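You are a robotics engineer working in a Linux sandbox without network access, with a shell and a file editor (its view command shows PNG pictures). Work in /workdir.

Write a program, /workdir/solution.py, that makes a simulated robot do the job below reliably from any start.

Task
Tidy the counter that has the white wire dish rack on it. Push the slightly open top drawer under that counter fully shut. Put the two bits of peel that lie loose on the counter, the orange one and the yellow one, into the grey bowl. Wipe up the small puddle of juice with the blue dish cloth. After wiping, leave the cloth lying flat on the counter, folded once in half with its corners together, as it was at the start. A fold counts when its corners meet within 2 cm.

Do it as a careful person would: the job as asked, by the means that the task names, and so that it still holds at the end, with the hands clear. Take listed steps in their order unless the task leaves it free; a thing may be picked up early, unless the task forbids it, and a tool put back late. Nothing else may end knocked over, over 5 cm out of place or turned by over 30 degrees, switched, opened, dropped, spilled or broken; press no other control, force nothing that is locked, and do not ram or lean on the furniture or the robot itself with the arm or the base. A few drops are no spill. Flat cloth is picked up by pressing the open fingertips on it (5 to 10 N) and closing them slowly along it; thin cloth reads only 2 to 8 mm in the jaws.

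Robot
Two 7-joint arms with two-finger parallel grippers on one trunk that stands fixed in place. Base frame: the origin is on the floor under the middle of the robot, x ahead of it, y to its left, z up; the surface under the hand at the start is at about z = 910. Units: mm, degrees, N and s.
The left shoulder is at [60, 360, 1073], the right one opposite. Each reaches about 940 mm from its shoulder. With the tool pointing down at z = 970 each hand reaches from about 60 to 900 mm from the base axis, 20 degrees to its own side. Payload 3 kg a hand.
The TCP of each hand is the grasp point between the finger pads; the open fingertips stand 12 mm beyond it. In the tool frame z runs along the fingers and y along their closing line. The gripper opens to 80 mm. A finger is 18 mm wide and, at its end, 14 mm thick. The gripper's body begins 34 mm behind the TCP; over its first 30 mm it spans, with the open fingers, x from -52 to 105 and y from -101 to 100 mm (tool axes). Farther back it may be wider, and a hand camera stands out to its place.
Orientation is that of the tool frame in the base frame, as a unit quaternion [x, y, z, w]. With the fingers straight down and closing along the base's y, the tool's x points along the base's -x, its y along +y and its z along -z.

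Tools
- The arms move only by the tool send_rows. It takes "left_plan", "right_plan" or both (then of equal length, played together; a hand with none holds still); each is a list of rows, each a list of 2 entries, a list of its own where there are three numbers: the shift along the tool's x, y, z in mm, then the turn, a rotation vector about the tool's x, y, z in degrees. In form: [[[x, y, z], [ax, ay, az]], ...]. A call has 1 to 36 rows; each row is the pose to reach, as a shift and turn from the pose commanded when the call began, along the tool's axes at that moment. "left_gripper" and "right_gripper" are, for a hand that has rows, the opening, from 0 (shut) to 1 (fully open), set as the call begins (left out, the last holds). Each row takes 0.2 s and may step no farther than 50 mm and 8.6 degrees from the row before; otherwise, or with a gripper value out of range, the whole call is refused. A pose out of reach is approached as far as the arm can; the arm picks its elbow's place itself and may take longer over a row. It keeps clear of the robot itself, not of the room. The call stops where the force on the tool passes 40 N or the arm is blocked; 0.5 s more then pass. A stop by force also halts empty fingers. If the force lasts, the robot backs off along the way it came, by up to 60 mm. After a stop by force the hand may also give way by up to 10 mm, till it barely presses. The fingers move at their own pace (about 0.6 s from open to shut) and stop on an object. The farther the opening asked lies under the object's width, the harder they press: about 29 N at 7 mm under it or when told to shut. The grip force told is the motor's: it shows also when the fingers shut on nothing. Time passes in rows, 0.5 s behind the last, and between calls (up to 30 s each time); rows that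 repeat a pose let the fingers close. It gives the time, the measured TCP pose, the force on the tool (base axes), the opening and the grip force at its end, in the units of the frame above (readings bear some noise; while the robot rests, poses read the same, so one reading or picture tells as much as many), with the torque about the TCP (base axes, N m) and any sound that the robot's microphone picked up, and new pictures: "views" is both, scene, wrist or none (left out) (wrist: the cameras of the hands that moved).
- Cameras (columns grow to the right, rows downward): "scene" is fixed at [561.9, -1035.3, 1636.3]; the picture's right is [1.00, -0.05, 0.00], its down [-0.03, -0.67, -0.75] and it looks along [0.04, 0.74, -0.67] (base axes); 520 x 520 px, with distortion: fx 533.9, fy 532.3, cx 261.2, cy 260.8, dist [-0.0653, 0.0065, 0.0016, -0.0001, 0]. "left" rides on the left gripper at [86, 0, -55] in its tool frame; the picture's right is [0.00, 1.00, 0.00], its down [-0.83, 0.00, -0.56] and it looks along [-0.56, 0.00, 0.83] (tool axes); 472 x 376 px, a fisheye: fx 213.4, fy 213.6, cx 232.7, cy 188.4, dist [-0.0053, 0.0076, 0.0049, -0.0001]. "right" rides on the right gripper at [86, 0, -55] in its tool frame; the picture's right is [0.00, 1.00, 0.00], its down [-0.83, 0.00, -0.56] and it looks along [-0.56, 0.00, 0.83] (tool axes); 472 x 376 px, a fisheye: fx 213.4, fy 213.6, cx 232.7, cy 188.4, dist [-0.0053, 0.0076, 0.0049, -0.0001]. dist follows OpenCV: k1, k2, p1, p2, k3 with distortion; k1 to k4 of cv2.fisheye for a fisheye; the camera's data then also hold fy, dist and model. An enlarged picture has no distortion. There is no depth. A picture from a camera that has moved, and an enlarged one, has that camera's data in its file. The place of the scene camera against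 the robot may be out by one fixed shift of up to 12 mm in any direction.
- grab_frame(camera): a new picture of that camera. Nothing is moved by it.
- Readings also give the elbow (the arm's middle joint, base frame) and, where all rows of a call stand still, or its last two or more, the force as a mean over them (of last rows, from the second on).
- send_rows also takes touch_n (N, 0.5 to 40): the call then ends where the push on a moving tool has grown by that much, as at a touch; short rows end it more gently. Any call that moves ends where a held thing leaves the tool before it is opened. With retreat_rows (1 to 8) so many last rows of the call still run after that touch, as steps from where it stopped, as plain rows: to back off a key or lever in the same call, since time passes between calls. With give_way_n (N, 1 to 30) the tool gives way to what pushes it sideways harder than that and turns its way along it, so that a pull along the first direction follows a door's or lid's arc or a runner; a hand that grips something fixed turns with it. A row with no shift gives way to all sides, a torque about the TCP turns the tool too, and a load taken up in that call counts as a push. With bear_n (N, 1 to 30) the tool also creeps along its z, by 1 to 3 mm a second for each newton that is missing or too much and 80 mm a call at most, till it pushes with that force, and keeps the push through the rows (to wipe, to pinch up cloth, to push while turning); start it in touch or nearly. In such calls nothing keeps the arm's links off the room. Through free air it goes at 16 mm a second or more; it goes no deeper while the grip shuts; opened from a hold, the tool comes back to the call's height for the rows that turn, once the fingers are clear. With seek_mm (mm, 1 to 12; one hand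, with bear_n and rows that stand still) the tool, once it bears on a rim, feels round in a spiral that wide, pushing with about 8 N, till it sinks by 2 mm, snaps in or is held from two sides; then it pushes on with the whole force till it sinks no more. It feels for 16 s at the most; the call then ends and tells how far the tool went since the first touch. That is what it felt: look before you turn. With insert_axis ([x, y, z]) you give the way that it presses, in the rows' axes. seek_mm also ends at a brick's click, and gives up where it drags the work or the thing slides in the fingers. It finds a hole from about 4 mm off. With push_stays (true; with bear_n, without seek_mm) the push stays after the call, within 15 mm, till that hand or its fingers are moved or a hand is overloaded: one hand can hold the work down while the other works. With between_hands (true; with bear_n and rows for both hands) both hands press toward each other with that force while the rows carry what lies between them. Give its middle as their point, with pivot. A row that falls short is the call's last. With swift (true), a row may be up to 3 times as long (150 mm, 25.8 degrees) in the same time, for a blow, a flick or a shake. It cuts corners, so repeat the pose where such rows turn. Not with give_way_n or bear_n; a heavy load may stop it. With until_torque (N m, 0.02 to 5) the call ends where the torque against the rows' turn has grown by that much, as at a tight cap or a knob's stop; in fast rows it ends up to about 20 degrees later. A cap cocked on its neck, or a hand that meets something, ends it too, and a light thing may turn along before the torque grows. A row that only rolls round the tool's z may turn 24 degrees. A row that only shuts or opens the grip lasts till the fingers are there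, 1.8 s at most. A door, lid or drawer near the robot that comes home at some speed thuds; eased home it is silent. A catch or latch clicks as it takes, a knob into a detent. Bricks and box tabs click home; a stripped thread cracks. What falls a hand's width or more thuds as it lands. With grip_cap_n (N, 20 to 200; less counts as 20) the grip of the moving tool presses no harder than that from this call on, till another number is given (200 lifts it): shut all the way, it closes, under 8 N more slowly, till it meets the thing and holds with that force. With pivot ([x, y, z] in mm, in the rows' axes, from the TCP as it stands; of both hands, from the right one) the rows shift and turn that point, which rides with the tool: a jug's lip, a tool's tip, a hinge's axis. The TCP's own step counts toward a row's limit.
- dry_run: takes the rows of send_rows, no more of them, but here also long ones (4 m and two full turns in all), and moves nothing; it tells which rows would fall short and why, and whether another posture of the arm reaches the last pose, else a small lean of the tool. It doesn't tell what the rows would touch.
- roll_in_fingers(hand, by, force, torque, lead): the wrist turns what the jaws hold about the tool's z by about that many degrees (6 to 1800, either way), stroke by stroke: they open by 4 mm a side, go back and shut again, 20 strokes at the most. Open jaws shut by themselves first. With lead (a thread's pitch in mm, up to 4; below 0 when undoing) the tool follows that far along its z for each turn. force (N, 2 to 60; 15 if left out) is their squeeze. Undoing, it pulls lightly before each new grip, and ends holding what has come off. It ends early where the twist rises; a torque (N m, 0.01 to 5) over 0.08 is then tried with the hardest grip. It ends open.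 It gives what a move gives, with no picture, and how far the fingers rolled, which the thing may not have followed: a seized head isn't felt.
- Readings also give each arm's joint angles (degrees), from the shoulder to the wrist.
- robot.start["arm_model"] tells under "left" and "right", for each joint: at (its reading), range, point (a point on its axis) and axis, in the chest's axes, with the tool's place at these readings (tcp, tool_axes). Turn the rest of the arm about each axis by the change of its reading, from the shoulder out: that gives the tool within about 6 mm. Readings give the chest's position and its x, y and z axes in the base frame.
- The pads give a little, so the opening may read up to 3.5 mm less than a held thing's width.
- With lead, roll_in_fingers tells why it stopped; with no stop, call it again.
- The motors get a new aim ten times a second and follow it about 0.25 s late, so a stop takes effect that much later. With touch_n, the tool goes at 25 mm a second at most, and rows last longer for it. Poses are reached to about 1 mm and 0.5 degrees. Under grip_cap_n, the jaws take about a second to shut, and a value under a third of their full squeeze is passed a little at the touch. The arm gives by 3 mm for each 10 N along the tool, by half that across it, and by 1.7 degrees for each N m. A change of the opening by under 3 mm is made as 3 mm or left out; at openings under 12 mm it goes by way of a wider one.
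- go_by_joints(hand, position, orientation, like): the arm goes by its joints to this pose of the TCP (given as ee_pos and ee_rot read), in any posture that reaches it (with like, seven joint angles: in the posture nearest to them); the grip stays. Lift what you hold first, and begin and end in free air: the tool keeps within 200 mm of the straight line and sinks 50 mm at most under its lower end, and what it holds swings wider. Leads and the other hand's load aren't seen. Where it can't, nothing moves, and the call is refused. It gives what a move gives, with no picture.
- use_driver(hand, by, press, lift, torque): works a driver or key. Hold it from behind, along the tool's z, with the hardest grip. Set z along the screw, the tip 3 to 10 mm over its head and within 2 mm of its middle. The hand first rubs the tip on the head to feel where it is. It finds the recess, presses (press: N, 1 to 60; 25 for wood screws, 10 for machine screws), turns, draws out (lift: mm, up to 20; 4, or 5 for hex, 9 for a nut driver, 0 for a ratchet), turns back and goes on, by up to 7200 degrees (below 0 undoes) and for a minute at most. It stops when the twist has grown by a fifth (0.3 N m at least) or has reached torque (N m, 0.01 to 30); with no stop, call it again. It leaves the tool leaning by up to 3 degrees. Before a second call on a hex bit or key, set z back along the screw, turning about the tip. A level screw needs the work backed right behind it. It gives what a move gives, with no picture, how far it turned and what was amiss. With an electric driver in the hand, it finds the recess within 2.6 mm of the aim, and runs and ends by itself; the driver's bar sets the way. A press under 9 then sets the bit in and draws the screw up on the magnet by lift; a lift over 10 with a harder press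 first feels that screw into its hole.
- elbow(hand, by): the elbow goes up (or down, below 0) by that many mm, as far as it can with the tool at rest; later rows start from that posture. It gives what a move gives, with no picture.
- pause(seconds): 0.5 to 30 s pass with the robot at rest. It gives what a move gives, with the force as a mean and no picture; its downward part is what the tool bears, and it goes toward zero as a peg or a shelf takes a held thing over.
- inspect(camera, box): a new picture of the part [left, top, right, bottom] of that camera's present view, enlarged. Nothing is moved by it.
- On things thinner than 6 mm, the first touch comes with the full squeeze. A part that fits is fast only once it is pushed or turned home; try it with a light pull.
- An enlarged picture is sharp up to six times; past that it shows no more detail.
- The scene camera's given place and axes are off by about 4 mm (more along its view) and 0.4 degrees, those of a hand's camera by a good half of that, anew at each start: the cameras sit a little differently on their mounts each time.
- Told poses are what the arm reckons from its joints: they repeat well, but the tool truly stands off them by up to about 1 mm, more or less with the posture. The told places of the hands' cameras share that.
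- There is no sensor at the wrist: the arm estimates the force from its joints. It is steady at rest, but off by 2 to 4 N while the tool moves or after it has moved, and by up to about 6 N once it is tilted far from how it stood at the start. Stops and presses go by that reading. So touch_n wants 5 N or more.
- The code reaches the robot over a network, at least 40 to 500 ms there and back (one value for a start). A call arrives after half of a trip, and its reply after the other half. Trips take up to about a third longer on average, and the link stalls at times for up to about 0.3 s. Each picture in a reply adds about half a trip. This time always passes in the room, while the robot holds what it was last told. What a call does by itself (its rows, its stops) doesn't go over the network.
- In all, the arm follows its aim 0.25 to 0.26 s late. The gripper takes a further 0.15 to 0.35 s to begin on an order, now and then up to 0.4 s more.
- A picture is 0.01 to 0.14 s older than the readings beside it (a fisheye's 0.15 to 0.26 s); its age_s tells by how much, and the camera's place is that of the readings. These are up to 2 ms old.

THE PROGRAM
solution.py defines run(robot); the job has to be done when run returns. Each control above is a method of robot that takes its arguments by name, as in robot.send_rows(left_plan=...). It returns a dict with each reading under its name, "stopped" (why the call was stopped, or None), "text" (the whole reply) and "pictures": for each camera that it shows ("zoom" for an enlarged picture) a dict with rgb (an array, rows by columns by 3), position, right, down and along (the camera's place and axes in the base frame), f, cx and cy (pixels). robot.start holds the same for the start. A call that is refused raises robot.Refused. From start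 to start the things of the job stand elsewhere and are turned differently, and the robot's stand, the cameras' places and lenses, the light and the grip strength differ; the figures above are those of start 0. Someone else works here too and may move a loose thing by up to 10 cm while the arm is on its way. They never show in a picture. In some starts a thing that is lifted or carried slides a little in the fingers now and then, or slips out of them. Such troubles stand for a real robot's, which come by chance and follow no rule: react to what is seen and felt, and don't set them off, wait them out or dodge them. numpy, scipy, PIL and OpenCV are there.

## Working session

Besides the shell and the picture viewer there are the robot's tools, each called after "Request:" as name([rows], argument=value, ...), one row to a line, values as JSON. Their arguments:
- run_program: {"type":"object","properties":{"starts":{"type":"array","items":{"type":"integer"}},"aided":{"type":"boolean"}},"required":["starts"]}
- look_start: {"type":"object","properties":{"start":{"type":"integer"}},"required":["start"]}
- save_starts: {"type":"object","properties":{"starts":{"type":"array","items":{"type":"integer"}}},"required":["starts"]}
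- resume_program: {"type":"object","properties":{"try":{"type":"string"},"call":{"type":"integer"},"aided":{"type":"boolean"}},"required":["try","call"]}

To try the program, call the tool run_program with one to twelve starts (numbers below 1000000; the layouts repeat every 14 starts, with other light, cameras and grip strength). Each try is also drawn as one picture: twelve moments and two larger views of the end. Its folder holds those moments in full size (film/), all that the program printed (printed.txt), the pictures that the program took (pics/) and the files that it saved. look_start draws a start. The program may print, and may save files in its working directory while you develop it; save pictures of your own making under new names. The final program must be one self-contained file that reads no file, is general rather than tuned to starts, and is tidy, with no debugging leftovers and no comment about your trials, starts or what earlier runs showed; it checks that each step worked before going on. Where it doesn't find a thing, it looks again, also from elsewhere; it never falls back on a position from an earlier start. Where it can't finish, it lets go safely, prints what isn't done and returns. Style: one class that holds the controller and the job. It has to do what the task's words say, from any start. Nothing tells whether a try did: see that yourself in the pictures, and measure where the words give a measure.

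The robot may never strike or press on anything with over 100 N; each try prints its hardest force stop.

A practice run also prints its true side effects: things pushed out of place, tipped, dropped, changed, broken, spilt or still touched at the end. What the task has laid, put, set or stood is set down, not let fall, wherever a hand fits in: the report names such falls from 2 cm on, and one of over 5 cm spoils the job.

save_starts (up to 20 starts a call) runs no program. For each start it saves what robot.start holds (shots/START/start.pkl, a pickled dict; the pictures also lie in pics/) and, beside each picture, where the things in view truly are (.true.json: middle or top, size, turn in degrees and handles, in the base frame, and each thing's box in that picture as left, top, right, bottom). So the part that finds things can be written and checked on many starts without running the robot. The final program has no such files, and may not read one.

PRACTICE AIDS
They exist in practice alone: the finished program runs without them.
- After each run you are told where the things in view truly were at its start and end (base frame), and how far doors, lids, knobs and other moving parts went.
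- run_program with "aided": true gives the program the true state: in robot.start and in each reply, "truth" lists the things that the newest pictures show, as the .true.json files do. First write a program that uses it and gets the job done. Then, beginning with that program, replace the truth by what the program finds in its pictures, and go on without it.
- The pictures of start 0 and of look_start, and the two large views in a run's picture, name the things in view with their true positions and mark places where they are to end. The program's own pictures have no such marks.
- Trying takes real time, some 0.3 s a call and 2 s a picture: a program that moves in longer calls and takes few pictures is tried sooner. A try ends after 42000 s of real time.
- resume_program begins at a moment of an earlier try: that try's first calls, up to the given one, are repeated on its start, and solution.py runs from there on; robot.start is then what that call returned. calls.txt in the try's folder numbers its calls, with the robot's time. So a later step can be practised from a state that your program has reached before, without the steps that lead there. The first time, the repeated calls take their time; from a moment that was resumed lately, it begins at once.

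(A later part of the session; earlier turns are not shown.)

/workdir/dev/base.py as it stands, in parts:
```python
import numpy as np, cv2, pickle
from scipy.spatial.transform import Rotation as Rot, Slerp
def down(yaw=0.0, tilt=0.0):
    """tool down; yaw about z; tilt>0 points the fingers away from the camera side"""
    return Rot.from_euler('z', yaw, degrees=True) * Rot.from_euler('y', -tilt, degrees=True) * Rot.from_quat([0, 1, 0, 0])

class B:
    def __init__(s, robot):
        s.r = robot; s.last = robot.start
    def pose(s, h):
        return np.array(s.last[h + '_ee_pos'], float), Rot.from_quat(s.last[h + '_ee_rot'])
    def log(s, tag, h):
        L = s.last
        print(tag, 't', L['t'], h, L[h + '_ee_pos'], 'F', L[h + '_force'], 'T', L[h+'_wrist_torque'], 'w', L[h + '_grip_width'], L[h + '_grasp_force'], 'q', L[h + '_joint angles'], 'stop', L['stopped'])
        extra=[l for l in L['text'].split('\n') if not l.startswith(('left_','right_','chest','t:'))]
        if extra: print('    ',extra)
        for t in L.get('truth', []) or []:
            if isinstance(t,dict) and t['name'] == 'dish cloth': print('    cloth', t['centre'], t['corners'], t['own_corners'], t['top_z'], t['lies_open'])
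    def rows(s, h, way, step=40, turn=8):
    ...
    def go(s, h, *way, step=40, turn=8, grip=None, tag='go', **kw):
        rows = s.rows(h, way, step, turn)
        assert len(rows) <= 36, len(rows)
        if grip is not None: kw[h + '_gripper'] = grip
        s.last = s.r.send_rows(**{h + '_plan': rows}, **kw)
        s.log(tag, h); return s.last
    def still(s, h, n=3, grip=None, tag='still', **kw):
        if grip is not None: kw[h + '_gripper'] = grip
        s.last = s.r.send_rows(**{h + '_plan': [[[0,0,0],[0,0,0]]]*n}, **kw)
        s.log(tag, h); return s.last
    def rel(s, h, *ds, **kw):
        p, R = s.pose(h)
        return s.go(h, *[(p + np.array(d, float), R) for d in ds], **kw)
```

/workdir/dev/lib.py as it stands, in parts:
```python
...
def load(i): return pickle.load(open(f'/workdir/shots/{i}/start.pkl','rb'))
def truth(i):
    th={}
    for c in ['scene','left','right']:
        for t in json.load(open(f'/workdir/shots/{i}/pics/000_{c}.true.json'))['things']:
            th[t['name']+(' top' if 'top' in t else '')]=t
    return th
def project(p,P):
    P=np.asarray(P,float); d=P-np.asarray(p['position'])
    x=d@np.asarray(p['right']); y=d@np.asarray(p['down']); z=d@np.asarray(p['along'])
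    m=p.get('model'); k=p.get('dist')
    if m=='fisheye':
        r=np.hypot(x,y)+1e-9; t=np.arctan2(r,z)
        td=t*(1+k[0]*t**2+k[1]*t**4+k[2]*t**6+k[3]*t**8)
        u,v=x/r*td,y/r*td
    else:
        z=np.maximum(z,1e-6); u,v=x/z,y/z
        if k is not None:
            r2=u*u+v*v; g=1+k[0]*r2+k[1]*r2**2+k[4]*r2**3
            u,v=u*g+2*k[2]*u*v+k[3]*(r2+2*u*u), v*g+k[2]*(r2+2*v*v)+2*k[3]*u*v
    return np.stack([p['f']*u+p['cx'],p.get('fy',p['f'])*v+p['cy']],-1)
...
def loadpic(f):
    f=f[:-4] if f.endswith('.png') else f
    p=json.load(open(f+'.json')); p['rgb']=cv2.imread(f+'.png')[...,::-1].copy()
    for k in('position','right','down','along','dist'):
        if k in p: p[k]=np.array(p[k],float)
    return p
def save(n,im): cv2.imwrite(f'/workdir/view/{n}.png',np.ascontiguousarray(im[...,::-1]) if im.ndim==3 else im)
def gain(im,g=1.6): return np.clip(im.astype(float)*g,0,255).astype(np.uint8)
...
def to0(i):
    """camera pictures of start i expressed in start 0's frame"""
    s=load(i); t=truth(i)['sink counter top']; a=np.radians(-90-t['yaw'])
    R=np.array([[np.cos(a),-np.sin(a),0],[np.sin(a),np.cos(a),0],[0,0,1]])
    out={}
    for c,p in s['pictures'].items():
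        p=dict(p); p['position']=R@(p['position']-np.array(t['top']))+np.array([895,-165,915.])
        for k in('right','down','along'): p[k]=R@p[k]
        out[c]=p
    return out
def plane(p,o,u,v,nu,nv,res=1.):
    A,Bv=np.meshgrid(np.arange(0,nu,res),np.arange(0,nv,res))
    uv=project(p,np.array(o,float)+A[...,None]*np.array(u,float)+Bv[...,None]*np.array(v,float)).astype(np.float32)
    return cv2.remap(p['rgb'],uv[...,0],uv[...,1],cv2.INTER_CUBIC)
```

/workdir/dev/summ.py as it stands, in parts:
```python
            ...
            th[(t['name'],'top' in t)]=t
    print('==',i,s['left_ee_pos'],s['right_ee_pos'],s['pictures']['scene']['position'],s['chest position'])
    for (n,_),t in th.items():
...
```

```bash
cd /workdir; python3 - <<'E'
import sys; sys.path.insert(0,'/workdir/dev')
from lib import *
ims=[]
def grid(im,res,x0,z1):
    for x in range(-200,201,50):
        c=int((x-x0)/res); cv2.line(im,(c,0),(c,im.shape[0]),(255,255,0) if x else (255,0,0),1); cv2.putText(im,str(x),(c+2,10),0,.4,(255,255,0))
    for z in range(0,351,50):
        r=int((z1-z)/res); cv2.line(im,(0,r),(im.shape[1],r),(255,255,0) if z else (255,0,0),1); cv2.putText(im,str(z),(2,r-2),0,.4,(255,255,0))
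    return im
import os
best=[]
for i in os.listdir('shots'):
    s=load(i); p=s['pictures']['scene']
    for h in('left','right'):
        t=np.array(s[h+'_ee_pos']); uv=project(p,t+[0,0,120]); d=t+[0,0,80]-p['position']
        if uv[1]>40 and ((d[1]>0)==(h=='right')): best.append((abs(d[2]/d[1])+abs(d[0]/d[1]),i,h))
for _,i,h in sorted(best)[:3]:
    s=load(i); p=s['pictures']['scene']; t=np.array(s[h+'_ee_pos']); print(i,h,t-p['position'])
    ims.append(grid(gain(plane(p,t+[-200,0,340],[1,0,0],[0,0,-1],350,380,.6),1.3),.6,-200,340))
p=loadpic('runs/003_start0/pics/011_scene');t=np.array([705.4, 124.7, 1048.8])
b=[grid(gain(plane(p,t+[-200,-30,340],[1,0,0],[0,0,-1],350,380,.6),1.3),.6,-200,340)]
p=loadpic('runs/003_start0/pics/009_scene');t=np.array([705.8, -43.8, 933.3])
b+=[grid(gain(plane(p,t+[-200,-30,340],[1,0,0],[0,0,-1],350,380,.6),1.3),.6,-200,340)]
s=load(13); p=s['pictures']['scene']; t=np.array(s['left_ee_pos'])
b+=[grid(gain(plane(p,t+[-200,0,340],[1,0,0],[0,0,-1],350,380,.6),1.3),.6,-200,340)]
save('o',np.vstack([np.hstack(ims),np.hstack(b)]))
E
```

```text
22 right [  52.2 1269.6 -481.4]
0 right [   1.7  803.8 -426.4]
4 right [ 154.9  857.3 -327.3]
```

View /workdir/view/o.png

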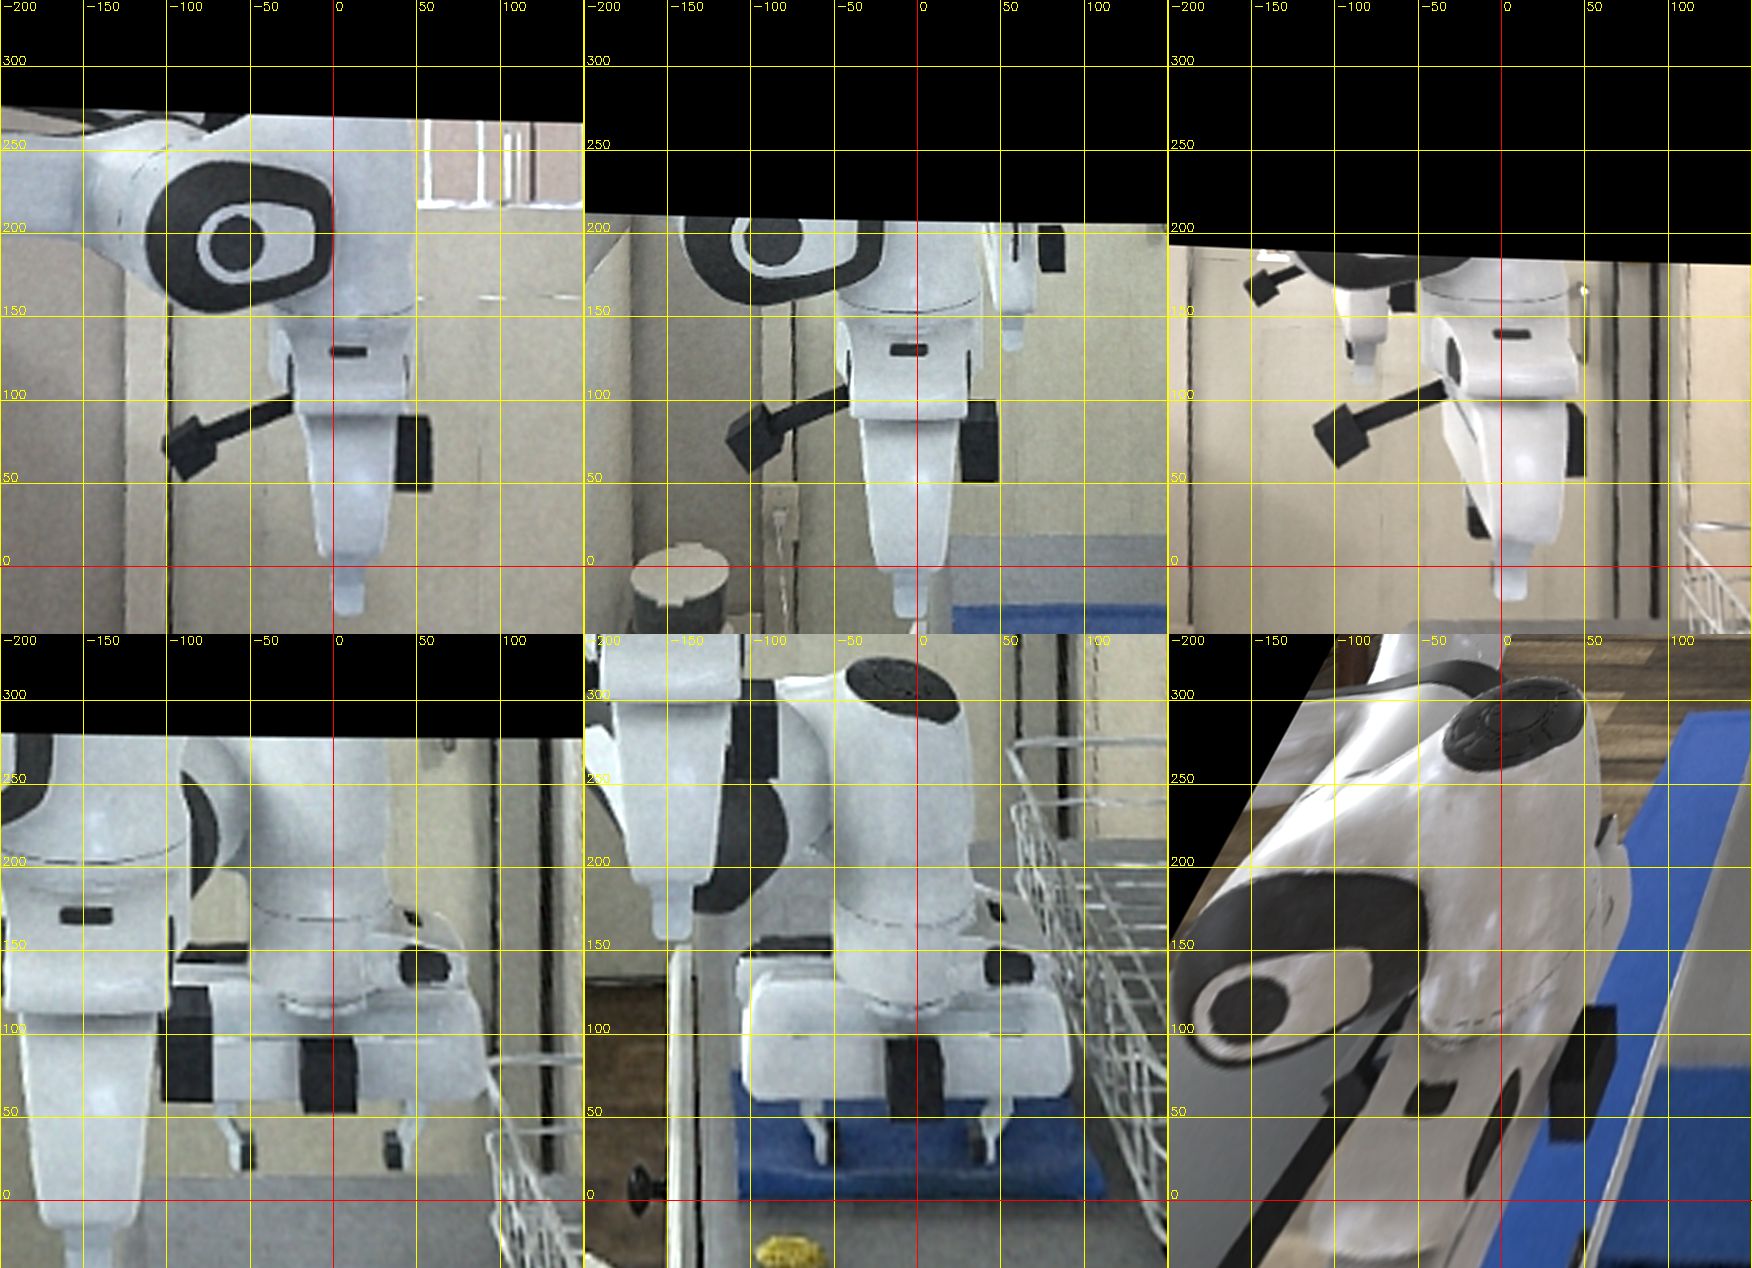

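```bash
cd /workdir; cat > dev/search.py <<'E'
import sys; sys.path.insert(0,'/workdir/dev')
from lib import *; from kin import *; from base import down
from scipy.optimize import minimize
def box(x,y,s): return [[a,b,-c] for a in np.linspace(*x,2) for b in np.linspace(*y,5) for c in np.linspace(*s,5)]
H=np.array(box((-23,23),(-101,101),(34,60))+box((-32,32),(-101,101),(60,100))+box((-52,-25),(-16,16),(52,96))+box((70,105),(-16,16),(42,80))+[[46*np.cos(a),46*np.sin(a),-s] for a in np.arange(0,6.28,.4) for s in range(100,300,15)])
TIP=np.array([[a,b,12] for a in(-9,9) for b in(-14,14)])
def clear(W,panel):
    d=np.hypot(np.maximum(578-W[:,0],0),np.maximum(np.maximum(883-W[:,2],W[:,2]-915),0))
    return d.min(), (panel-W[:,0]).min()
if __name__=='__main__':
  for i in (0,2,11,7,6):
    s=load(i); t=truth(i)['sink counter top']; a0=np.radians(-90-t['yaw']); G=Rot.from_rotvec([0,0,-a0])
    f=lambda p:G.apply(np.array(p,float)-[895,-165,915])+np.array(t['top'])
    for h in('left','right'):
        a=Arm(s,h); res=[]
        for y in(-20,50,200,270):
          for tilt in(42,50):
            for lean in(-20,0,20):
              for roll in(-15,0,15):
                R=Rot.from_euler('x',lean,degrees=True)*down(0,tilt)*Rot.from_euler('z',roll,degrees=True)
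                tip=R.apply(TIP); k=tip[:,0].argmax(); p=np.array([618,y,750])-tip[k]
                c1,c2=clear(R.apply(H)+p,618)
                if c1<15 or c2<5: continue
                q=a.at; ok=True; p0,R0,_,_=a.fk(q); p1=f(p-[100,0,0]); R1=G*R; rv=(R0.inv()*R1).as_rotvec()
                for u in np.linspace(.15,1,7): q,e=a.ik(p0+(p1-p0)*u,R0*Rot.from_rotvec(rv*u),q,12)
                q1,e1=a.ik(p1,R1,q); q2,e2=a.ik(f(p),R1,q1)
                m=min(np.minimum(q-a.rng[:,0],a.rng[:,1]-q).min() for q in(q1,q2))
                if max(e1,e2)<.003: res.append((round(m),y,tilt,lean,roll,round(c1),round(c2),q1.round().astype(int).tolist(),q2.round().astype(int).tolist()))
        print(i,h,len(res))
        for r in sorted(res,reverse=True)[:4]: print('   ',r)
E
time python3 dev/search.py
```

```text
0 left 18
    (8, -20, 50, 20, 15, 16, 12, [45, 42, 6, 116, -97, 50, 111], [40, 49, 3, 102, -97, 45, 102])
    (3, 270, 50, 20, 15, 16, 12, [-24, 37, 38, 147, -144, 62, 116], [-24, 43, 35, 131, -143, 53, 107])
    (3, 270, 50, 20, 0, 27, 21, [-50, 48, 53, 151, -151, 69, 116], [-46, 54, 51, 134, -149, 61, 108])
    (3, 270, 50, 20, -15, 36, 12, [-64, 65, 58, 152, -159, 78, 116], [-58, 70, 59, 136, -155, 69, 109])
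0 right 23
    (27, 200, 50, -20, -15, 16, 12, [51, 60, 14, 82, -84, 62, 92], [47, 70, 13, 64, -83, 58, 81])
    (20, 200, 42, -20, 0, 21, 11, [51, 61, 13, 78, -73, 60, 99], [47, 71, 12, 59, -71, 58, 87])
    (13, 270, 50, 0, -15, 32, 12, [55, 65, 10, 72, -84, 49, 106], [49, 78, 11, 50, -80, 46, 90])
    (12, 200, 50, -20, 0, 34, 21, [51, 61, 14, 80, -83, 62, 107], [47, 71, 13, 62, -82, 58, 95])
2 left 20
    (18, -20, 50, 20, 15, 16, 12, [51, 50, 6, 99, -86, 54, 101], [46, 58, 4, 85, -85, 49, 91])
    (11, 50, 50, 20, 15, 16, 12, [46, 44, 7, 111, -94, 52, 108], [41, 51, 4, 97, -94, 46, 99])
    (3, 270, 50, 20, 0, 27, 21, [-35, 54, 56, 145, -140, 78, 116], [-34, 58, 54, 129, -141, 69, 107])
    (3, 270, 50, 20, -15, 36, 12, [-49, 75, 62, 147, -152, 90, 116], [-46, 77, 63, 132, -151, 81, 109])
2 right 19
    (23, 270, 50, -20, -15, 16, 12, [45, 58, 19, 89, -89, 63, 96], [41, 66, 17, 73, -89, 59, 85])
    (16, 270, 42, -20, 0, 21, 11, [46, 57, 17, 86, -78, 60, 103], [42, 66, 15, 69, -77, 57, 91])
    (16, 200, 50, -20, -15, 16, 12, [38, 51, 20, 103, -96, 61, 103], [34, 58, 18, 89, -97, 56, 93])
    (9, 270, 50, -20, 0, 34, 21, [45, 58, 19, 88, -89, 63, 110], [41, 66, 17, 72, -89, 59, 100])
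11 left 18
    (10, 270, 42, -20, 0, 21, 11, [20, 27, -17, 145, 154, 40, -137], [18, 35, -15, 127, 147, 32, -127])
    (5, -20, 50, 20, 15, 16, 12, [30, 40, 17, 123, -107, 55, 114], [26, 46, 13, 109, -108, 49, 105])
    (3, 270, 50, 20, 15, 16, 12, [-32, 36, 37, 149, -152, 59, 116], [-30, 42, 35, 132, -149, 51, 108])
    (3, 270, 50, 20, 0, 27, 21, [-57, 46, 52, 152, -158, 64, 116], [-52, 52, 50, 135, -153, 56, 108])
11 right 21
    (16, 200, 50, -20, -15, 16, 12, [57, 68, 10, 67, -76, 63, 85], [53, 83, 10, 39, -73, 62, 70])
    (16, 50, 50, -20, -15, 16, 12, [45, 49, 12, 103, -91, 56, 103], [40, 56, 10, 89, -91, 51, 93])
    (13, 200, 50, -20, 0, 34, 21, [58, 68, 9, 65, -75, 63, 99], [54, 86, 9, 34, -72, 62, 82])
    (11, 200, 50, 0, -15, 32, 12, [56, 61, 6, 78, -83, 46, 108], [50, 72, 6, 58, -79, 43, 95])
7 left 21
    (23, -20, 50, 20, 15, 16, 12, [48, 54, 7, 93, -87, 52, 96], [42, 63, 6, 75, -85, 48, 85])
    (16, 50, 50, 20, 15, 16, 12, [42, 47, 7, 105, -95, 50, 103], [37, 56, 5, 89, -93, 45, 93])
    (6, -20, 50, 20, 0, 27, 21, [46, 50, 7, 98, -89, 51, 113], [40, 59, 6, 81, -87, 47, 102])
    (3, 270, 50, 20, 15, 16, 12, [6, 37, 22, 132, -127, 53, 116], [4, 45, 20, 115, -127, 46, 106])
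7 right 25
    (26, 270, 50, -20, -15, 16, 12, [41, 62, 21, 82, -92, 62, 91], [38, 73, 20, 61, -91, 58, 78])
    (21, 270, 42, -20, 0, 21, 11, [41, 62, 19, 78, -81, 60, 98], [39, 74, 19, 55, -78, 59, 83])
    (21, 200, 50, -20, -15, 16, 12, [33, 54, 22, 97, -99, 60, 98], [30, 63, 20, 80, -98, 55, 87])
    (14, 270, 50, -20, 0, 34, 21, [41, 62, 21, 81, -92, 63, 105], [38, 74, 20, 60, -91, 59, 92])
6 left 26
    (21, 50, 50, 20, 15, 16, 12, [71, 59, -6, 83, -101, 27, 92], [63, 78, 1, 51, -82, 28, 63])
    (21, 50, 42, 0, 0, 22, 11, [84, 64, -34, 87, -62, -10, 98], [56, 75, 5, 57, -61, 13, 66])
    (17, -20, 42, 0, 0, 22, 11, [79, 63, -20, 80, -66, 3, 96], [63, 82, 4, 45, -50, 20, 60])
    (16, -20, 50, 20, 0, 27, 21, [74, 60, -5, 79, -93, 30, 100], [66, 83, 3, 40, -75, 32, 70])
6 right 25
    (8, 200, 50, 20, 0, 27, 21, [-80, -69, 131, 147, 26, -15, 102], [-100, -70, 131, 141, 18, -25, 97])
    (8, 200, 50, 20, -15, 36, 12, [-79, -71, 128, 148, 14, -15, 98], [-98, -73, 127, 142, 8, -25, 93])
    (7, 270, 50, 20, -15, 36, 12, [-82, -72, 123, 137, -5, -7, 112], [-98, -75, 122, 131, -8, -15, 108])
    (7, -20, 50, -20, -15, 16, 12, [-76, -62, 124, 167, -36, -3, 112], [-91, -79, 119, 159, -39, -19, 107])
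real	0m16.209s
user	0m16.120s
sys	0m0.113s
```

```bash
cd /workdir; cat > dev/search2.py <<'E'
from search import *
import itertools
for i in (0,2,11,7,6):
    s=load(i); t=truth(i)['sink counter top']; a0=np.radians(-90-t['yaw']); G=Rot.from_rotvec([0,0,-a0])
    f=lambda p:G.apply(np.array(p,float)-[895,-165,915])+np.array(t['top'])
    for h in('left','right'):
        a=Arm(s,h); res=[]
        for y,tilt,az,roll in itertools.product((40,210),(55,65,75),(-20,0,20),range(-180,180,30)):
                R=down(az,tilt)*Rot.from_euler('z',roll,degrees=True)
                tip=R.apply(TIP); k=tip[:,0].argmax(); p=np.array([618,y,750])-tip[k]
                c1,c2=clear(R.apply(H)+p,618)
                if c1<18 or c2<10: continue
                p1=f(p-[90,0,0]); R1=G*R
                for seed in ([10,40,20,120,-120,70,0],[-20,60,60,120,-130,70,0]):
                  q1,e1=a.ik(p1,R1,seed,25)
                  if e1>.003: continue
                  q2,e2=a.ik(f(p),R1,q1,15)
                  m=min(np.minimum(q-a.rng[:,0],a.rng[:,1]-q).min() for q in(q1,q2))
                  if max(e1,e2)<.003: res.append((round(m),y,tilt,az,roll,round(c1),round(c2),q1.round().astype(int).tolist(),q2.round().astype(int).tolist(),a.fk(q1)[2][[3,5]].round().astype(int).tolist()))
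        print(i,h,len(res))
        for r in sorted(res,reverse=True)[:4]: print('   ',r)
E
cd dev; time python3 search2.py
```

```text
0 left 52
    (47, 40, 75, 20, -90, 28, 16, [36, 48, 16, 121, -111, 82, -106], [32, 52, 13, 110, -116, 75, -112], [[280, 173, 1225], [335, 5, 875]])
    (39, 40, 75, 20, 90, 28, 16, [20, 53, 32, 122, -120, 92, 70], [17, 56, 28, 111, -125, 85, 63], [[324, 220, 1205], [333, 11, 873]])
    (37, 40, 75, 20, -90, 28, 16, [17, 55, 34, 122, -121, 94, -111], [14, 57, 31, 111, -127, 86, -118], [[331, 229, 1200], [332, 12, 872]])
    (33, 210, 75, 20, -90, 28, 16, [29, 40, 6, 140, -126, 78, -92], [25, 44, 3, 128, -131, 71, -98], [[290, 224, 1261], [343, 156, 878]])
0 right 87
    (41, 40, 75, -20, 90, 28, 16, [39, 54, 20, 109, -107, 84, -113], [36, 58, 16, 98, -112, 77, -119], [[276, -148, 1196], [331, 66, 872]])
    (36, 40, 75, -20, -90, 28, 16, [26, 59, 33, 110, -116, 94, 64], [24, 63, 30, 99, -121, 86, 57], [[315, -184, 1176], [329, 62, 870]])
    (35, 40, 75, -20, 90, 28, 16, [24, 61, 36, 110, -118, 96, -117], [21, 64, 33, 99, -123, 88, -123], [[322, -191, 1170], [328, 61, 869]])
    (34, 40, 75, 0, 60, 31, 23, [45, 48, 9, 118, -125, 72, -136], [40, 53, 6, 106, -130, 64, -140], [[256, -145, 1222], [334, 16, 872]])
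2 left 71
    (43, 210, 75, 20, -90, 28, 16, [33, 44, 13, 130, -116, 80, -100], [29, 48, 9, 118, -121, 73, -106], [[283, 194, 1244], [338, 67, 877]])
    (39, 40, 75, 20, -90, 28, 16, [40, 56, 20, 106, -107, 85, -115], [37, 60, 17, 94, -111, 78, -121], [[274, 141, 1188], [330, -84, 870]])
    (36, 40, 75, 0, -60, 31, 23, [45, 50, 10, 115, -124, 72, -138], [41, 55, 7, 103, -128, 64, -142], [[256, 140, 1215], [334, -33, 871]])
    (36, 40, 65, 0, -150, 20, 13, [31, 49, 22, 115, -125, 66, -57], [28, 54, 19, 103, -128, 58, -63], [[289, 183, 1225], [356, -28, 900]])
2 right 78
    (46, 40, 75, -20, 90, 28, 16, [35, 47, 16, 124, -113, 81, -104], [31, 51, 12, 113, -118, 74, -110], [[281, -180, 1231], [336, -23, 876]])
    (39, 210, 75, 0, 60, 31, 23, [47, 54, 12, 106, -121, 72, -143], [42, 59, 9, 94, -125, 64, -148], [[255, -128, 1195], [333, 76, 869]])
    (39, 210, 65, 0, 150, 20, 13, [34, 53, 24, 107, -122, 67, -62], [30, 58, 21, 94, -125, 59, -68], [[288, -166, 1203], [355, 71, 897]])
    (38, 210, 75, 0, 90, 31, 22, [44, 55, 16, 105, -122, 73, -115], [40, 60, 13, 93, -126, 65, -120], [[263, -133, 1191], [333, 81, 870]])
11 left 41
    (44, 40, 75, 20, -90, 28, 16, [34, 45, 14, 128, -115, 80, -102], [30, 49, 10, 116, -120, 74, -108], [[283, 189, 1239], [337, 50, 876]])
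    (36, 40, 75, 20, 90, 28, 16, [16, 50, 30, 129, -123, 91, 73], [13, 53, 27, 117, -128, 83, 67], [[326, 242, 1221], [334, 56, 875]])
    (34, 40, 75, 20, -90, 28, 16, [13, 51, 33, 129, -124, 93, -108], [10, 54, 29, 118, -130, 85, -114], [[333, 252, 1215], [334, 58, 874]])
    (28, 210, 75, 20, -90, 28, 16, [27, 39, 2, 144, -132, 78, -89], [23, 43, -1, 131, -136, 70, -94], [[294, 239, 1266], [345, 201, 878]])
11 right 75
    (38, 40, 75, 0, 60, 31, 23, [46, 52, 11, 110, -122, 72, -141], [42, 57, 8, 98, -126, 64, -145], [[255, -133, 1204], [333, 59, 870]])
    (38, 40, 65, 0, 150, 20, 13, [33, 51, 23, 110, -123, 67, -60], [29, 56, 21, 98, -126, 59, -66], [[289, -173, 1212], [355, 54, 898]])
    (37, 40, 75, 0, 90, 31, 22, [43, 53, 15, 109, -123, 73, -113], [39, 58, 12, 97, -127, 65, -118], [[264, -139, 1200], [334, 64, 871]])
    (36, 40, 75, -20, 90, 28, 16, [42, 58, 21, 100, -106, 86, -117], [38, 63, 18, 89, -110, 79, -124], [[271, -131, 1173], [328, 110, 869]])
7 left 72
    (41, 210, 75, 20, -90, 28, 16, [31, 46, 10, 124, -119, 76, -103], [27, 51, 7, 111, -123, 69, -110], [[295, 202, 1235], [387, 72, 876]])
    (35, 40, 75, 20, -90, 28, 16, [39, 58, 18, 100, -109, 81, -118], [35, 64, 15, 86, -112, 74, -125], [[286, 148, 1175], [377, -79, 868]])
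    (35, 40, 65, 0, -150, 20, 13, [29, 51, 20, 109, -127, 62, -60], [26, 58, 18, 94, -129, 53, -66], [[302, 190, 1211], [405, -24, 898]])
    (34, 40, 75, 0, -60, 31, 23, [44, 52, 7, 108, -126, 67, -140], [39, 58, 5, 94, -130, 58, -145], [[270, 146, 1202], [384, -31, 871]])
7 right 77
    (45, 40, 75, -20, 90, 28, 16, [33, 49, 13, 118, -115, 77, -107], [29, 54, 10, 105, -119, 70, -114], [[293, -186, 1221], [384, -27, 874]])
    (36, 210, 75, 0, 60, 31, 23, [45, 56, 10, 100, -123, 67, -145], [40, 63, 7, 85, -126, 58, -151], [[268, -133, 1181], [383, 73, 867]])
    (36, 210, 65, 0, 150, 20, 13, [32, 56, 22, 101, -123, 63, -65], [29, 63, 20, 85, -125, 54, -72], [[301, -172, 1188], [404, 67, 895]])
    (35, 210, 75, 0, 90, 31, 22, [42, 57, 13, 99, -124, 69, -117], [38, 64, 11, 84, -127, 60, -123], [[276, -139, 1178], [383, 78, 869]])
6 left 35
    (22, 210, 55, 20, 30, 25, 22, [15, 65, 44, 97, -139, 49, 91], [22, 77, 44, 71, -133, 42, 77], [[347, 225, 1152], [421, -77, 912]])
    (21, 210, 75, 20, -90, 28, 16, [51, 57, 7, 97, -143, 56, -112], [49, 70, 8, 70, -139, 45, -122], [[248, 114, 1176], [363, -106, 872]])
    (17, 40, 75, 20, -90, 28, 16, [58, 66, 18, 83, -130, 63, -126], [58, 82, 19, 51, -128, 52, -140], [[207, 74, 1132], [249, -207, 862]])
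    (17, 40, 65, 0, -150, 20, 13, [49, 63, 22, 85, -147, 41, -69], [51, 81, 22, 51, -138, 27, -86], [[246, 102, 1148], [311, -188, 891]])
6 right 85
    (49, 210, 75, -20, 90, 28, 16, [21, 50, 19, 118, -82, 91, -101], [16, 49, 14, 116, -89, 86, -106], [[322, -230, 1219], [416, -62, 876]])
    (46, 210, 75, 0, 150, 34, 30, [20, 46, 18, 128, -101, 86, -40], [15, 46, 13, 125, -110, 80, -43], [[315, -238, 1236], [380, -94, 876]])
    (46, 210, 75, 0, 90, 31, 22, [24, 45, 15, 128, -99, 84, -100], [18, 45, 9, 125, -108, 78, -102], [[307, -226, 1239], [381, -93, 877]])
    (46, 210, 75, 0, 90, 31, 22, [2, 53, 35, 128, -110, 100, -103], [-4, 51, 30, 126, -118, 92, -107], [[351, -302, 1210], [377, -97, 876]])
real	0m8.558s
user	0m8.578s
sys	0m0.088s
```

```bash
cd /workdir; cat >> dev/base.py <<'E'
    def both(s, L, R, **kw):
        a=s.rows('left',L); b=s.rows('right',R); n=max(len(a),len(b))
        a+= [a[-1]]*(n-len(a)); b+=[b[-1]]*(n-len(b))
        s.last=s.r.send_rows(left_plan=a,right_plan=b,**kw); s.log('both','left'); s.log('both','right')
    def tr(s,*names):
        for t in s.last.get('truth',[]):
            if any(n in t['name'] for n in names): print('    ',{k:v for k,v in t.items() if k in('name','centre','now','yaw','tilt')})
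E
sed -i "s/if isinstance(t,dict) and t\['name'\] == 'dish cloth'/if s.cloth and t['name'] == 'dish cloth'/; s/s.r = robot; s.last = robot.start/s.r = robot; s.last = robot.start; s.cloth=False/; s/print(tag, 't', L\['t'\]/print(tag, int(time.time())%100000, 't', L['t']/; s/^import numpy as np, cv2, pickle/import numpy as np, cv2, pickle, time/; s/('left_','right_','chest','t:')/('left_','right_','chest','t:','left joints','right joints','stopped')/" dev/base.py
cat > dev/e2.py <<'E'
def run(robot):
    b=B(robot); h='right'
    b.both([([380,260,1080],down(0))],[([380,-60,1080],down(0))],views='wrist')
    b.both([([400,480,1200],down(0))],[([400,-60,1080],down(0))],right_gripper=0)
    R=down(0,75)*Rot.from_euler('z',90,degrees=True)
    way=[([470,20,930],R),([490,40,755],R)]
    d=robot.dry_run(right_plan=b.rows(h,way)); print(d['text']); print({k:v for k,v in d.items() if k!='text'})
    b.go(h,*way,views='both')
    b.rel(h,[40,0,0],step=20,tag='near')
    b.rel(h,[100,0,0],step=4,touch_n=15,tag='push',views='both'); b.tr('drawer')
    b.rel(h,[10,0,0],step=1,touch_n=10,tag='push2',views='wrist'); b.tr('drawer')
    p,_=b.pose(h)
    b.go(h,([480,40,755],R),([470,20,930],R),([400,-60,1080],down(0)),views='wrist',grip=1); b.tr('drawer')
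    R=down(12)
    b.go(h,([683,-196,1040],R),views='wrist')
    b.go(h,([683,-196,950],R),views='wrist',grip=.7)
    b.rel(h,[0,0,-28],step=3,touch_n=5,tag='touch')
    b.rel(h,[0,0,2],tag='up')
    b.still(h,5,grip=0,grip_cap_n=20,tag='grip',views='wrist'); b.tr('peel')
    b.rel(h,[0,0,25],tag='lift',views='wrist'); b.tr('peel')
    R=down(114-180)
    t=np.array([656,-346,0])+20*np.array([np.cos(np.radians(114)),np.sin(np.radians(114)),0])
    b.go(h,([683,-196,990],None),(t+[0,0,990],R),views='both')
    b.go(h,(t+[0,0,952],R),step=4,touch_n=5,views='both'); b.tr('peel','bowl')
    b.still(h,3,grip=.48,tag='open',views='wrist'); b.tr('peel','bowl')
    b.rel(h,[0,0,90],tag='lift',views='both'); b.tr('peel','bowl')
E
cat dev/base.py dev/e2.py > solution.py
```

```text
(no output)
```

Request:
run_program(starts=[0], aided=true)

```text
start 0: the program ran to its end; ended at 52 s after 18 calls; force stops 0; side effects: none; picture: runs/004_start0/film.png
truly, at the start (base frame, mm): towel cabinet top drawer middle [763.0, 126.0, 761.0], slid to 60.0 (shut 0.0, open 400.0); orange peel middle [683.0, -196.0, 922.0], turned -168.0 degrees; scrap bowl top [656.0, -346.0, 920.0], turned 24.0 degrees; lemon rind middle [630.0, -122.0, 922.0], turned 179.0 degrees; dish cloth middle [710.0, 151.0, 921.0], its own corners [[599.0, 206.0, 918.0], [599.0, 202.0, 925.0], [819.0, 200.0, 924.0], [819.0, 204.0, 918.0]], 52% lying open; sink counter top [895.0, -165.0, 915.0], turned -90.0 degrees; scrap bowl middle [656.0, -346.0, 938.0], turned 24.0 degrees; potato peel middle [656.0, -346.0, 927.0], turned 24.0 degrees; dish rack middle [990.0, 60.0, 978.0], turned -90.0 degrees; mug middle [704.0, -570.0, 963.0], turned -150.0 degrees
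truly, at the end (base frame, mm): towel cabinet top drawer middle [823.0, 126.0, 761.0], slid to 0.0 (shut 0.0, open 400.0); orange peel middle [646.0, -332.0, 932.0], turned 99.0 degrees; scrap bowl top [656.0, -346.0, 920.0], turned 24.0 degrees; lemon rind middle [630.0, -122.0, 922.0], turned 179.0 degrees; dish cloth middle [710.0, 151.0, 921.0], its own corners [[599.0, 206.0, 918.0], [599.0, 202.0, 925.0], [819.0, 200.0, 924.0], [819.0, 204.0, 918.0]], 52% lying open; sink counter top [895.0, -165.0, 915.0], turned -90.0 degrees; scrap bowl middle [656.0, -346.0, 938.0], turned 24.0 degrees; potato peel middle [657.0, -349.0, 927.0], turned 25.0 degrees; mug middle [704.0, -570.0, 963.0], turned -150.0 degrees; cutlery cabinet top drawer middle [823.0, -313.0, 761.0], slid to 0.0 (shut 0.0, open 400.0); pitcher middle [1042.0, -343.0, 980.0], turned -110.0 degrees
truly, parts that move: towel cabinet top drawer slides from 0 (shut) to 400 (open) mm: 60 at the start, -0 to 60 on the way, 0 at the end; towel cabinet second drawer slides from 0 (shut) to 400 (open) mm: 0 at the start, 0 to 0 on the way, 0 at the end; cutlery cabinet top drawer slides from 0 (shut) to 400 (open) mm: 0 at the start, 0 to 0 on the way, 0 at the end; towel cabinet third drawer slides from 0 (shut) to 400 (open) mm: 0 at the start, 0 to 0 on the way, 0 at the end; cutlery cabinet second drawer slides from 0 (shut) to 400 (open) mm: 0 at the start, 0 to 0 on the way, 0 at the end
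t hand): the force on the tool changed by as much as was asked; the commanded pose now lies on the row's line, as far along as the tool got
up 25549 t 36.6 right [682.5, -195.8, 929.7] F [-0.2, -0.6, 1.2] T [0.18, -0.09, 0.06] w 55.9 0.1 q [-9.6, 28.2, 27.0, 104.6, -16.1, 51.0, 12.9] stop None
grip 25563 t 39.6 right [682.5, -195.9, 929.4] F [-0.2, -0.5, 1.1] T [0.16, -0.09, 0.07] w 26.5 17.1 q [-9.6, 28.2, 27.0, 104.6, -16.1, 51.0, 12.9] stop None
     {'name': 'orange peel', 'centre': [683.0, -197.0, 922.0], 'yaw': -160.0, 'tilt': 1}
     {'name': 'potato peel', 'centre': [656.0, -346.0, 927.0], 'yaw': 24.0, 'tilt': 0}
lift 25571 t 40.9 right [682.4, -196.2, 953.9] F [-0.1, -0.3, 0.5] T [-0.03, -0.07, -0.02] w 26.5 16.9 q [-10.0, 26.0, 27.6, 103.9, -14.7, 53.7, 12.0] stop None
     {'name': 'orange peel', 'centre': [682.0, -197.0, 947.0], 'yaw': -160.0, 'tilt': 1}
     {'name': 'potato peel', 'centre': [656.0, -346.0, 927.0], 'yaw': 24.0, 'tilt': 0}
go 25594 t 44.3 right [648.3, -327.0, 989.9] F [0.4, 0.7, 2.5] T [-0.11, 0.08, -0.07] w 26.5 17.0 q [-11.0, 12.3, 14.9, 115.6, -4.1, 52.4, 71.7] stop None
go 25618 t 47.6 right [648.5, -328.3, 952.0] F [-1.4, 1.9, 2.8] T [-0.16, -0.05, -0.03] w 26.5 17.6 q [-10.7, 15.5, 14.3, 117.3, -4.9, 47.6, 72.3] stop None
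     {'name': 'orange peel', 'centre': [648.0, -328.0, 945.0], 'yaw': 122.0, 'tilt': 1}
     {'name': 'scrap bowl', 'yaw': 24.0}
     {'name': 'scrap bowl', 'centre': [656.0, -346.0, 938.0], 'yaw': 24.0, 'tilt': 0}
     {'name': 'potato peel', 'centre': [656.0, -346.0, 927.0], 'yaw': 24.0, 'tilt': 0}
open 25634 t 49.9 right [648.6, -328.3, 952.2] F [-1.4, 1.9, 2.9] T [-0.18, -0.05, -0.04] w 38.4 0.1 q [-10.7, 15.5, 14.3, 117.3, -4.9, 47.6, 72.3] stop None
     {'name': 'orange peel', 'centre': [646.0, -332.0, 932.0], 'yaw': 99.0, 'tilt': 24}
     {'name': 'scrap bowl', 'yaw': 24.0}
     {'name': 'scrap bowl', 'centre': [656.0, -346.0, 938.0], 'yaw': 24.0, 'tilt': 0}
     {'name': 'potato peel', 'centre': [657.0, -349.0, 927.0], 'yaw': 25.0, 'tilt': 0}
lift 25645 t 51.6 right [648.1, -328.3, 1042.5] F [-0.7, -0.4, 1.3] T [0.05, -0.02, -0.02] w 38.4 0.0 q [-10.8, 8.6, 14.4, 112.2, -2.3, 59.2, 70.6] stop None
     {'name': 'orange peel', 'centre': [646.0, -332.0, 932.0], 'yaw': 99.0, 'tilt': 24}
     {'name': 'scrap bowl', 'yaw': 24.0}
     {'name': 'scrap bowl', 'centre': [656.0, -346.0, 938.0], 'yaw': 24.0, 'tilt': 0}
     {'name': 'potato peel', 'centre': [657.0, -349.0, 927.0], 'yaw': 25.0, 'tilt': 0}
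```

```bash
cd /workdir; d=$(ls -d runs/* | tail -1); echo $d; cat $d/printed.txt | cut -c1-420; ls $d/pics | grep png | tr '\n' ' '
```

```text
runs/004_start0
both 25328 t 2.4 left [379.4, 260.1, 1079.7] F [0.5, 0.4, -0.6] T [0.07, 0.08, 0.21] w 80.0 0.1 q [10.2, -39.9, 6.4, 153.9, 4.5, 65.8, 13.3] stop None
both 25328 t 2.4 right [380.5, -59.9, 1079.4] F [-1.2, -0.6, 1.6] T [0.03, -0.16, 0.04] w 80.0 0.0 q [19.8, -20.6, 21.8, 137.6, 8.4, 61.9, 36.4] stop None
both 25345 t 5.2 left [400.5, 480.4, 1200.9] F [-1.6, -1.0, -1.9] T [0.1, -0.31, -0.18] w 80.0 0.0 q [-0.9, -37.2, -13.8, 133.3, -8.3, 83.1, -11.0] stop None
both 25345 t 5.2 right [400.0, -60.0, 1080.5] F [-0.9, 0.2, 0.7] T [0.01, -0.2, -0.11] w 0.0 22.2 q [18.8, -17.9, 21.3, 135.3, 7.1, 61.6, 35.7] stop None
every row is in reach
{'stopped': None, 'every row is in reach': '', 'truth': [{'name': 'towel cabinet top drawer', 'centre': [763.0, 126.0, 761.0], 'handles': [[537.0, 126.0, 778.0]], 'moves': 'slides', 'axis': [-1.0, 0.0, 0.0], 'now': 60.0, 'shut_open': [0.0, 400.0]}, {'name': 'orange peel', 'centre': [683.0, -196.0, 922.0], 'size': [42.0, 28.0, 14.0], 'yaw': -168.0, 'tilt': 0, 'foot_top_z': [915.0, 929.0]}, {'name': 'scrap bowl', 'top'
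go 25403 t 12.3 right [488.4, 41.1, 754.6] F [-0.3, -0.2, 0.9] T [-0.07, 0.2, -0.1] w 0.0 23.0 q [-65.1, -98.3, 128.7, 97.0, 130.3, -23.2, 70.2] stop None
near 25414 t 13.9 right [527.9, 41.8, 754.2] F [-2.5, 1.6, 0.9] T [-0.03, 0.21, -0.4] w 0.0 22.2 q [-71.2, -98.8, 128.4, 94.0, 121.9, -22.6, 75.7] stop None
push 25456 t 19.1 right [602.6, 42.0, 754.6] F [-0.9, 2.9, 2.0] T [-0.11, 0.42, -0.52] w 0.0 22.3 q [-84.5, -99.1, 128.2, 84.4, 110.3, -23.9, 79.7] stop stopped in row 22 (right hand): the force on the tool changed by as much as was asked; the commanded pose now lies on the row's line, as far along as the tool got
     ['heard: thud']
     {'name': 'towel cabinet top drawer', 'centre': [823.0, 126.0, 761.0], 'now': -0.0}
     {'name': 'towel cabinet second drawer', 'centre': [821.0, 126.0, 597.0], 'now': 0.0}
     {'name': 'cutlery cabinet top drawer', 'centre': [823.0, -313.0, 761.0], 'now': 0.0}
     {'name': 'towel cabinet third drawer', 'centre': [820.0, 126.0, 406.0], 'now': 0.0}
     {'name': 'cutlery cabinet second drawer', 'centre': [820.0, -313.0, 597.0], 'now': 0.0}
push2 25473 t 21.4 right [602.6, 42.0, 754.7] F [-1.3, 2.6, 2.3] T [-0.05, 0.41, -0.48] w 0.0 22.9 q [-84.5, -99.1, 128.2, 84.4, 110.3, -23.9, 79.7] stop stopped in row 5 (right hand): the force on the tool changed by as much as was asked; the commanded pose now lies on the row's line, as far along as the tool got
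     {'name': 'towel cabinet top drawer', 'centre': [823.0, 126.0, 761.0], 'now': -0.0}
     {'name': 'towel cabinet second drawer', 'centre': [821.0, 126.0, 597.0], 'now': 0.0}
     {'name': 'cutlery cabinet top drawer', 'centre': [823.0, -313.0, 761.0], 'now': 0.0}
     {'name': 'towel cabinet third drawer', 'centre': [820.0, 126.0, 406.0], 'now': 0.0}
     {'name': 'cutlery cabinet second drawer', 'centre': [820.0, -313.0, 597.0], 'now': 0.0}
go 25507 t 27.7 right [400.2, -59.8, 1080.8] F [-0.5, 0.7, 1.9] T [-0.13, 0.04, 0.1] w 79.8 0.1 q [-0.6, -21.5, 39.0, 134.7, 14.8, 63.2, 29.4] stop None
     {'name': 'towel cabinet top drawer', 'centre': [823.0, 126.0, 761.0], 'now': 0.0}
go 25522 t 30.6 right [683.1, -196.8, 1038.5] F [-2.5, -1.0, 2.5] T [0.01, -0.28, 0.1] w 79.8 0.1 q [-10.0, 20.4, 28.1, 98.6, -10.5, 63.8, 9.6] stop None
go 25530 t 32.3 right [683.1, -196.0, 950.0] F [-0.9, -1.6, 2.6] T [-0.01, -0.11, 0.0] w 55.9 0.0 q [-10.2, 26.6, 27.8, 103.8, -15.2, 53.4, 12.3] stop None
touch 25543 t 35.5 right [682.6, -195.6, 927.2] F [-1.7, -1.9, 1.8] T [0.27, -0.35, 0.1] w 55.9 0.1 q [-9.5, 28.4, 27.0, 104.7, -16.2, 50.8, 13.0] stop stopped in row 10 (right hand): the force on the tool changed by as much as was asked; the commanded pose now lies on the row's line, as far along as the tool got
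up 25549 t 36.6 right [682.5, -195.8, 929.7] F [-0.2, -0.6, 1.2] T [0.18, -0.09, 0.06] w 55.9 0.1 q [-9.6, 28.2, 27.0, 104.6, -16.1, 51.0, 12.9] stop None
grip 25563 t 39.6 right [682.5, -195.9, 929.4] F [-0.2, -0.5, 1.1] T [0.16, -0.09, 0.07] w 26.5 17.1 q [-9.6, 28.2, 27.0, 104.6, -16.1, 51.0, 12.9] stop None
     {'name': 'orange peel', 'centre': [683.0, -197.0, 922.0], 'yaw': -160.0, 'tilt': 1}
     {'name': 'potato peel', 'centre': [656.0, -346.0, 927.0], 'yaw': 24.0, 'tilt': 0}
lift 25571 t 40.9 right [682.4, -196.2, 953.9] F [-0.1, -0.3, 0.5] T [-0.03, -0.07, -0.02] w 26.5 16.9 q [-10.0, 26.0, 27.6, 103.9, -14.7, 53.7, 12.0] stop None
     {'name': 'orange peel', 'centre': [682.0, -197.0, 947.0], 'yaw': -160.0, 'tilt': 1}
     {'name': 'potato peel', 'centre': [656.0, -346.0, 927.0], 'yaw': 24.0, 'tilt': 0}
go 25594 t 44.3 right [648.3, -327.0, 989.9] F [0.4, 0.7, 2.5] T [-0.11, 0.08, -0.07] w 26.5 17.0 q [-11.0, 12.3, 14.9, 115.6, -4.1, 52.4, 71.7] stop None
go 25618 t 47.6 right [648.5, -328.3, 952.0] F [-1.4, 1.9, 2.8] T [-0.16, -0.05, -0.03] w 26.5 17.6 q [-10.7, 15.5, 14.3, 117.3, -4.9, 47.6, 72.3] stop None
     {'name': 'orange peel', 'centre': [648.0, -328.0, 945.0], 'yaw': 122.0, 'tilt': 1}
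     {'name': 'scrap bowl', 'yaw': 24.0}
     {'name': 'scrap bowl', 'centre': [656.0, -346.0, 938.0], 'yaw': 24.0, 'tilt': 0}
     {'name': 'potato peel', 'centre': [656.0, -346.0, 927.0], 'yaw': 24.0, 'tilt': 0}
open 25634 t 49.9 right [648.6, -328.3, 952.2] F [-1.4, 1.9, 2.9] T [-0.18, -0.05, -0.04] w 38.4 0.1 q [-10.7, 15.5, 14.3, 117.3, -4.9, 47.6, 72.3] stop None
     {'name': 'orange peel', 'centre': [646.0, -332.0, 932.0], 'yaw': 99.0, 'tilt': 24}
     {'name': 'scrap bowl', 'yaw': 24.0}
     {'name': 'scrap bowl', 'centre': [656.0, -346.0, 938.0], 'yaw': 24.0, 'tilt': 0}
     {'name': 'potato peel', 'centre': [657.0, -349.0, 927.0], 'yaw': 25.0, 'tilt': 0}
lift 25645 t 51.6 right [648.1, -328.3, 1042.5] F [-0.7, -0.4, 1.3] T [0.05, -0.02, -0.02] w 38.4 0.0 q [-10.8, 8.6, 14.4, 112.2, -2.3, 59.2, 70.6] stop None
     {'name': 'orange peel', 'centre': [646.0, -332.0, 932.0], 'yaw': 99.0, 'tilt': 24}
     {'name': 'scrap bowl', 'yaw': 24.0}
     {'name': 'scrap bowl', 'centre': [656.0, -346.0, 938.0], 'yaw': 24.0, 'tilt': 0}
     {'name': 'potato peel', 'centre': [657.0, -349.0, 927.0], 'yaw': 25.0, 'tilt': 0}
000_left.png 000_right.png 000_scene.png 001_left.png 001_right.png 005_right.png 005_scene.png 007_right.png 007_scene.png 008_right.png 009_right.png 011_right.png 012_right.png 016_right.png 017_right.png 019_right.png 019_scene.png 020_right.png 020_scene.png 021_right.png 022_right.png 022_scene.png 
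```

```bash
cd /workdir; cat > dev/sheet.py <<'E'
import sys; sys.path.insert(0,'/workdir/dev')
from lib import *
import glob,os
d=sys.argv[1]; names=sys.argv[3:] or [os.path.basename(f)[:-4] for f in sorted(glob.glob(d+'/pics/*.png'))]; n=int(sys.argv[2])
ims=[]
for k in names:
    im=gain(loadpic(f'{d}/pics/{k}')['rgb'],1.4); s=376/im.shape[0]; im=cv2.resize(im,None,fx=s,fy=s,interpolation=cv2.INTER_AREA)[:376,:472]
    im=np.pad(im,((0,376-im.shape[0]),(0,472-im.shape[1]),(0,0))).copy(); cv2.putText(im,k,(2,12),0,.5,(255,255,0)); ims.append(im)
while len(ims)%n: ims.append(ims[0]*0)
save('o',np.vstack([np.hstack(ims[i:i+n]) for i in range(0,len(ims),n)]))
E
python3 dev/sheet.py runs/004_start0 4 001_left 001_right 005_scene 007_scene 005_right 007_right 009_right 011_right 012_right 016_right 017_right 019_right 020_scene 020_right 021_right 022_right
```

```text
(no output)
```

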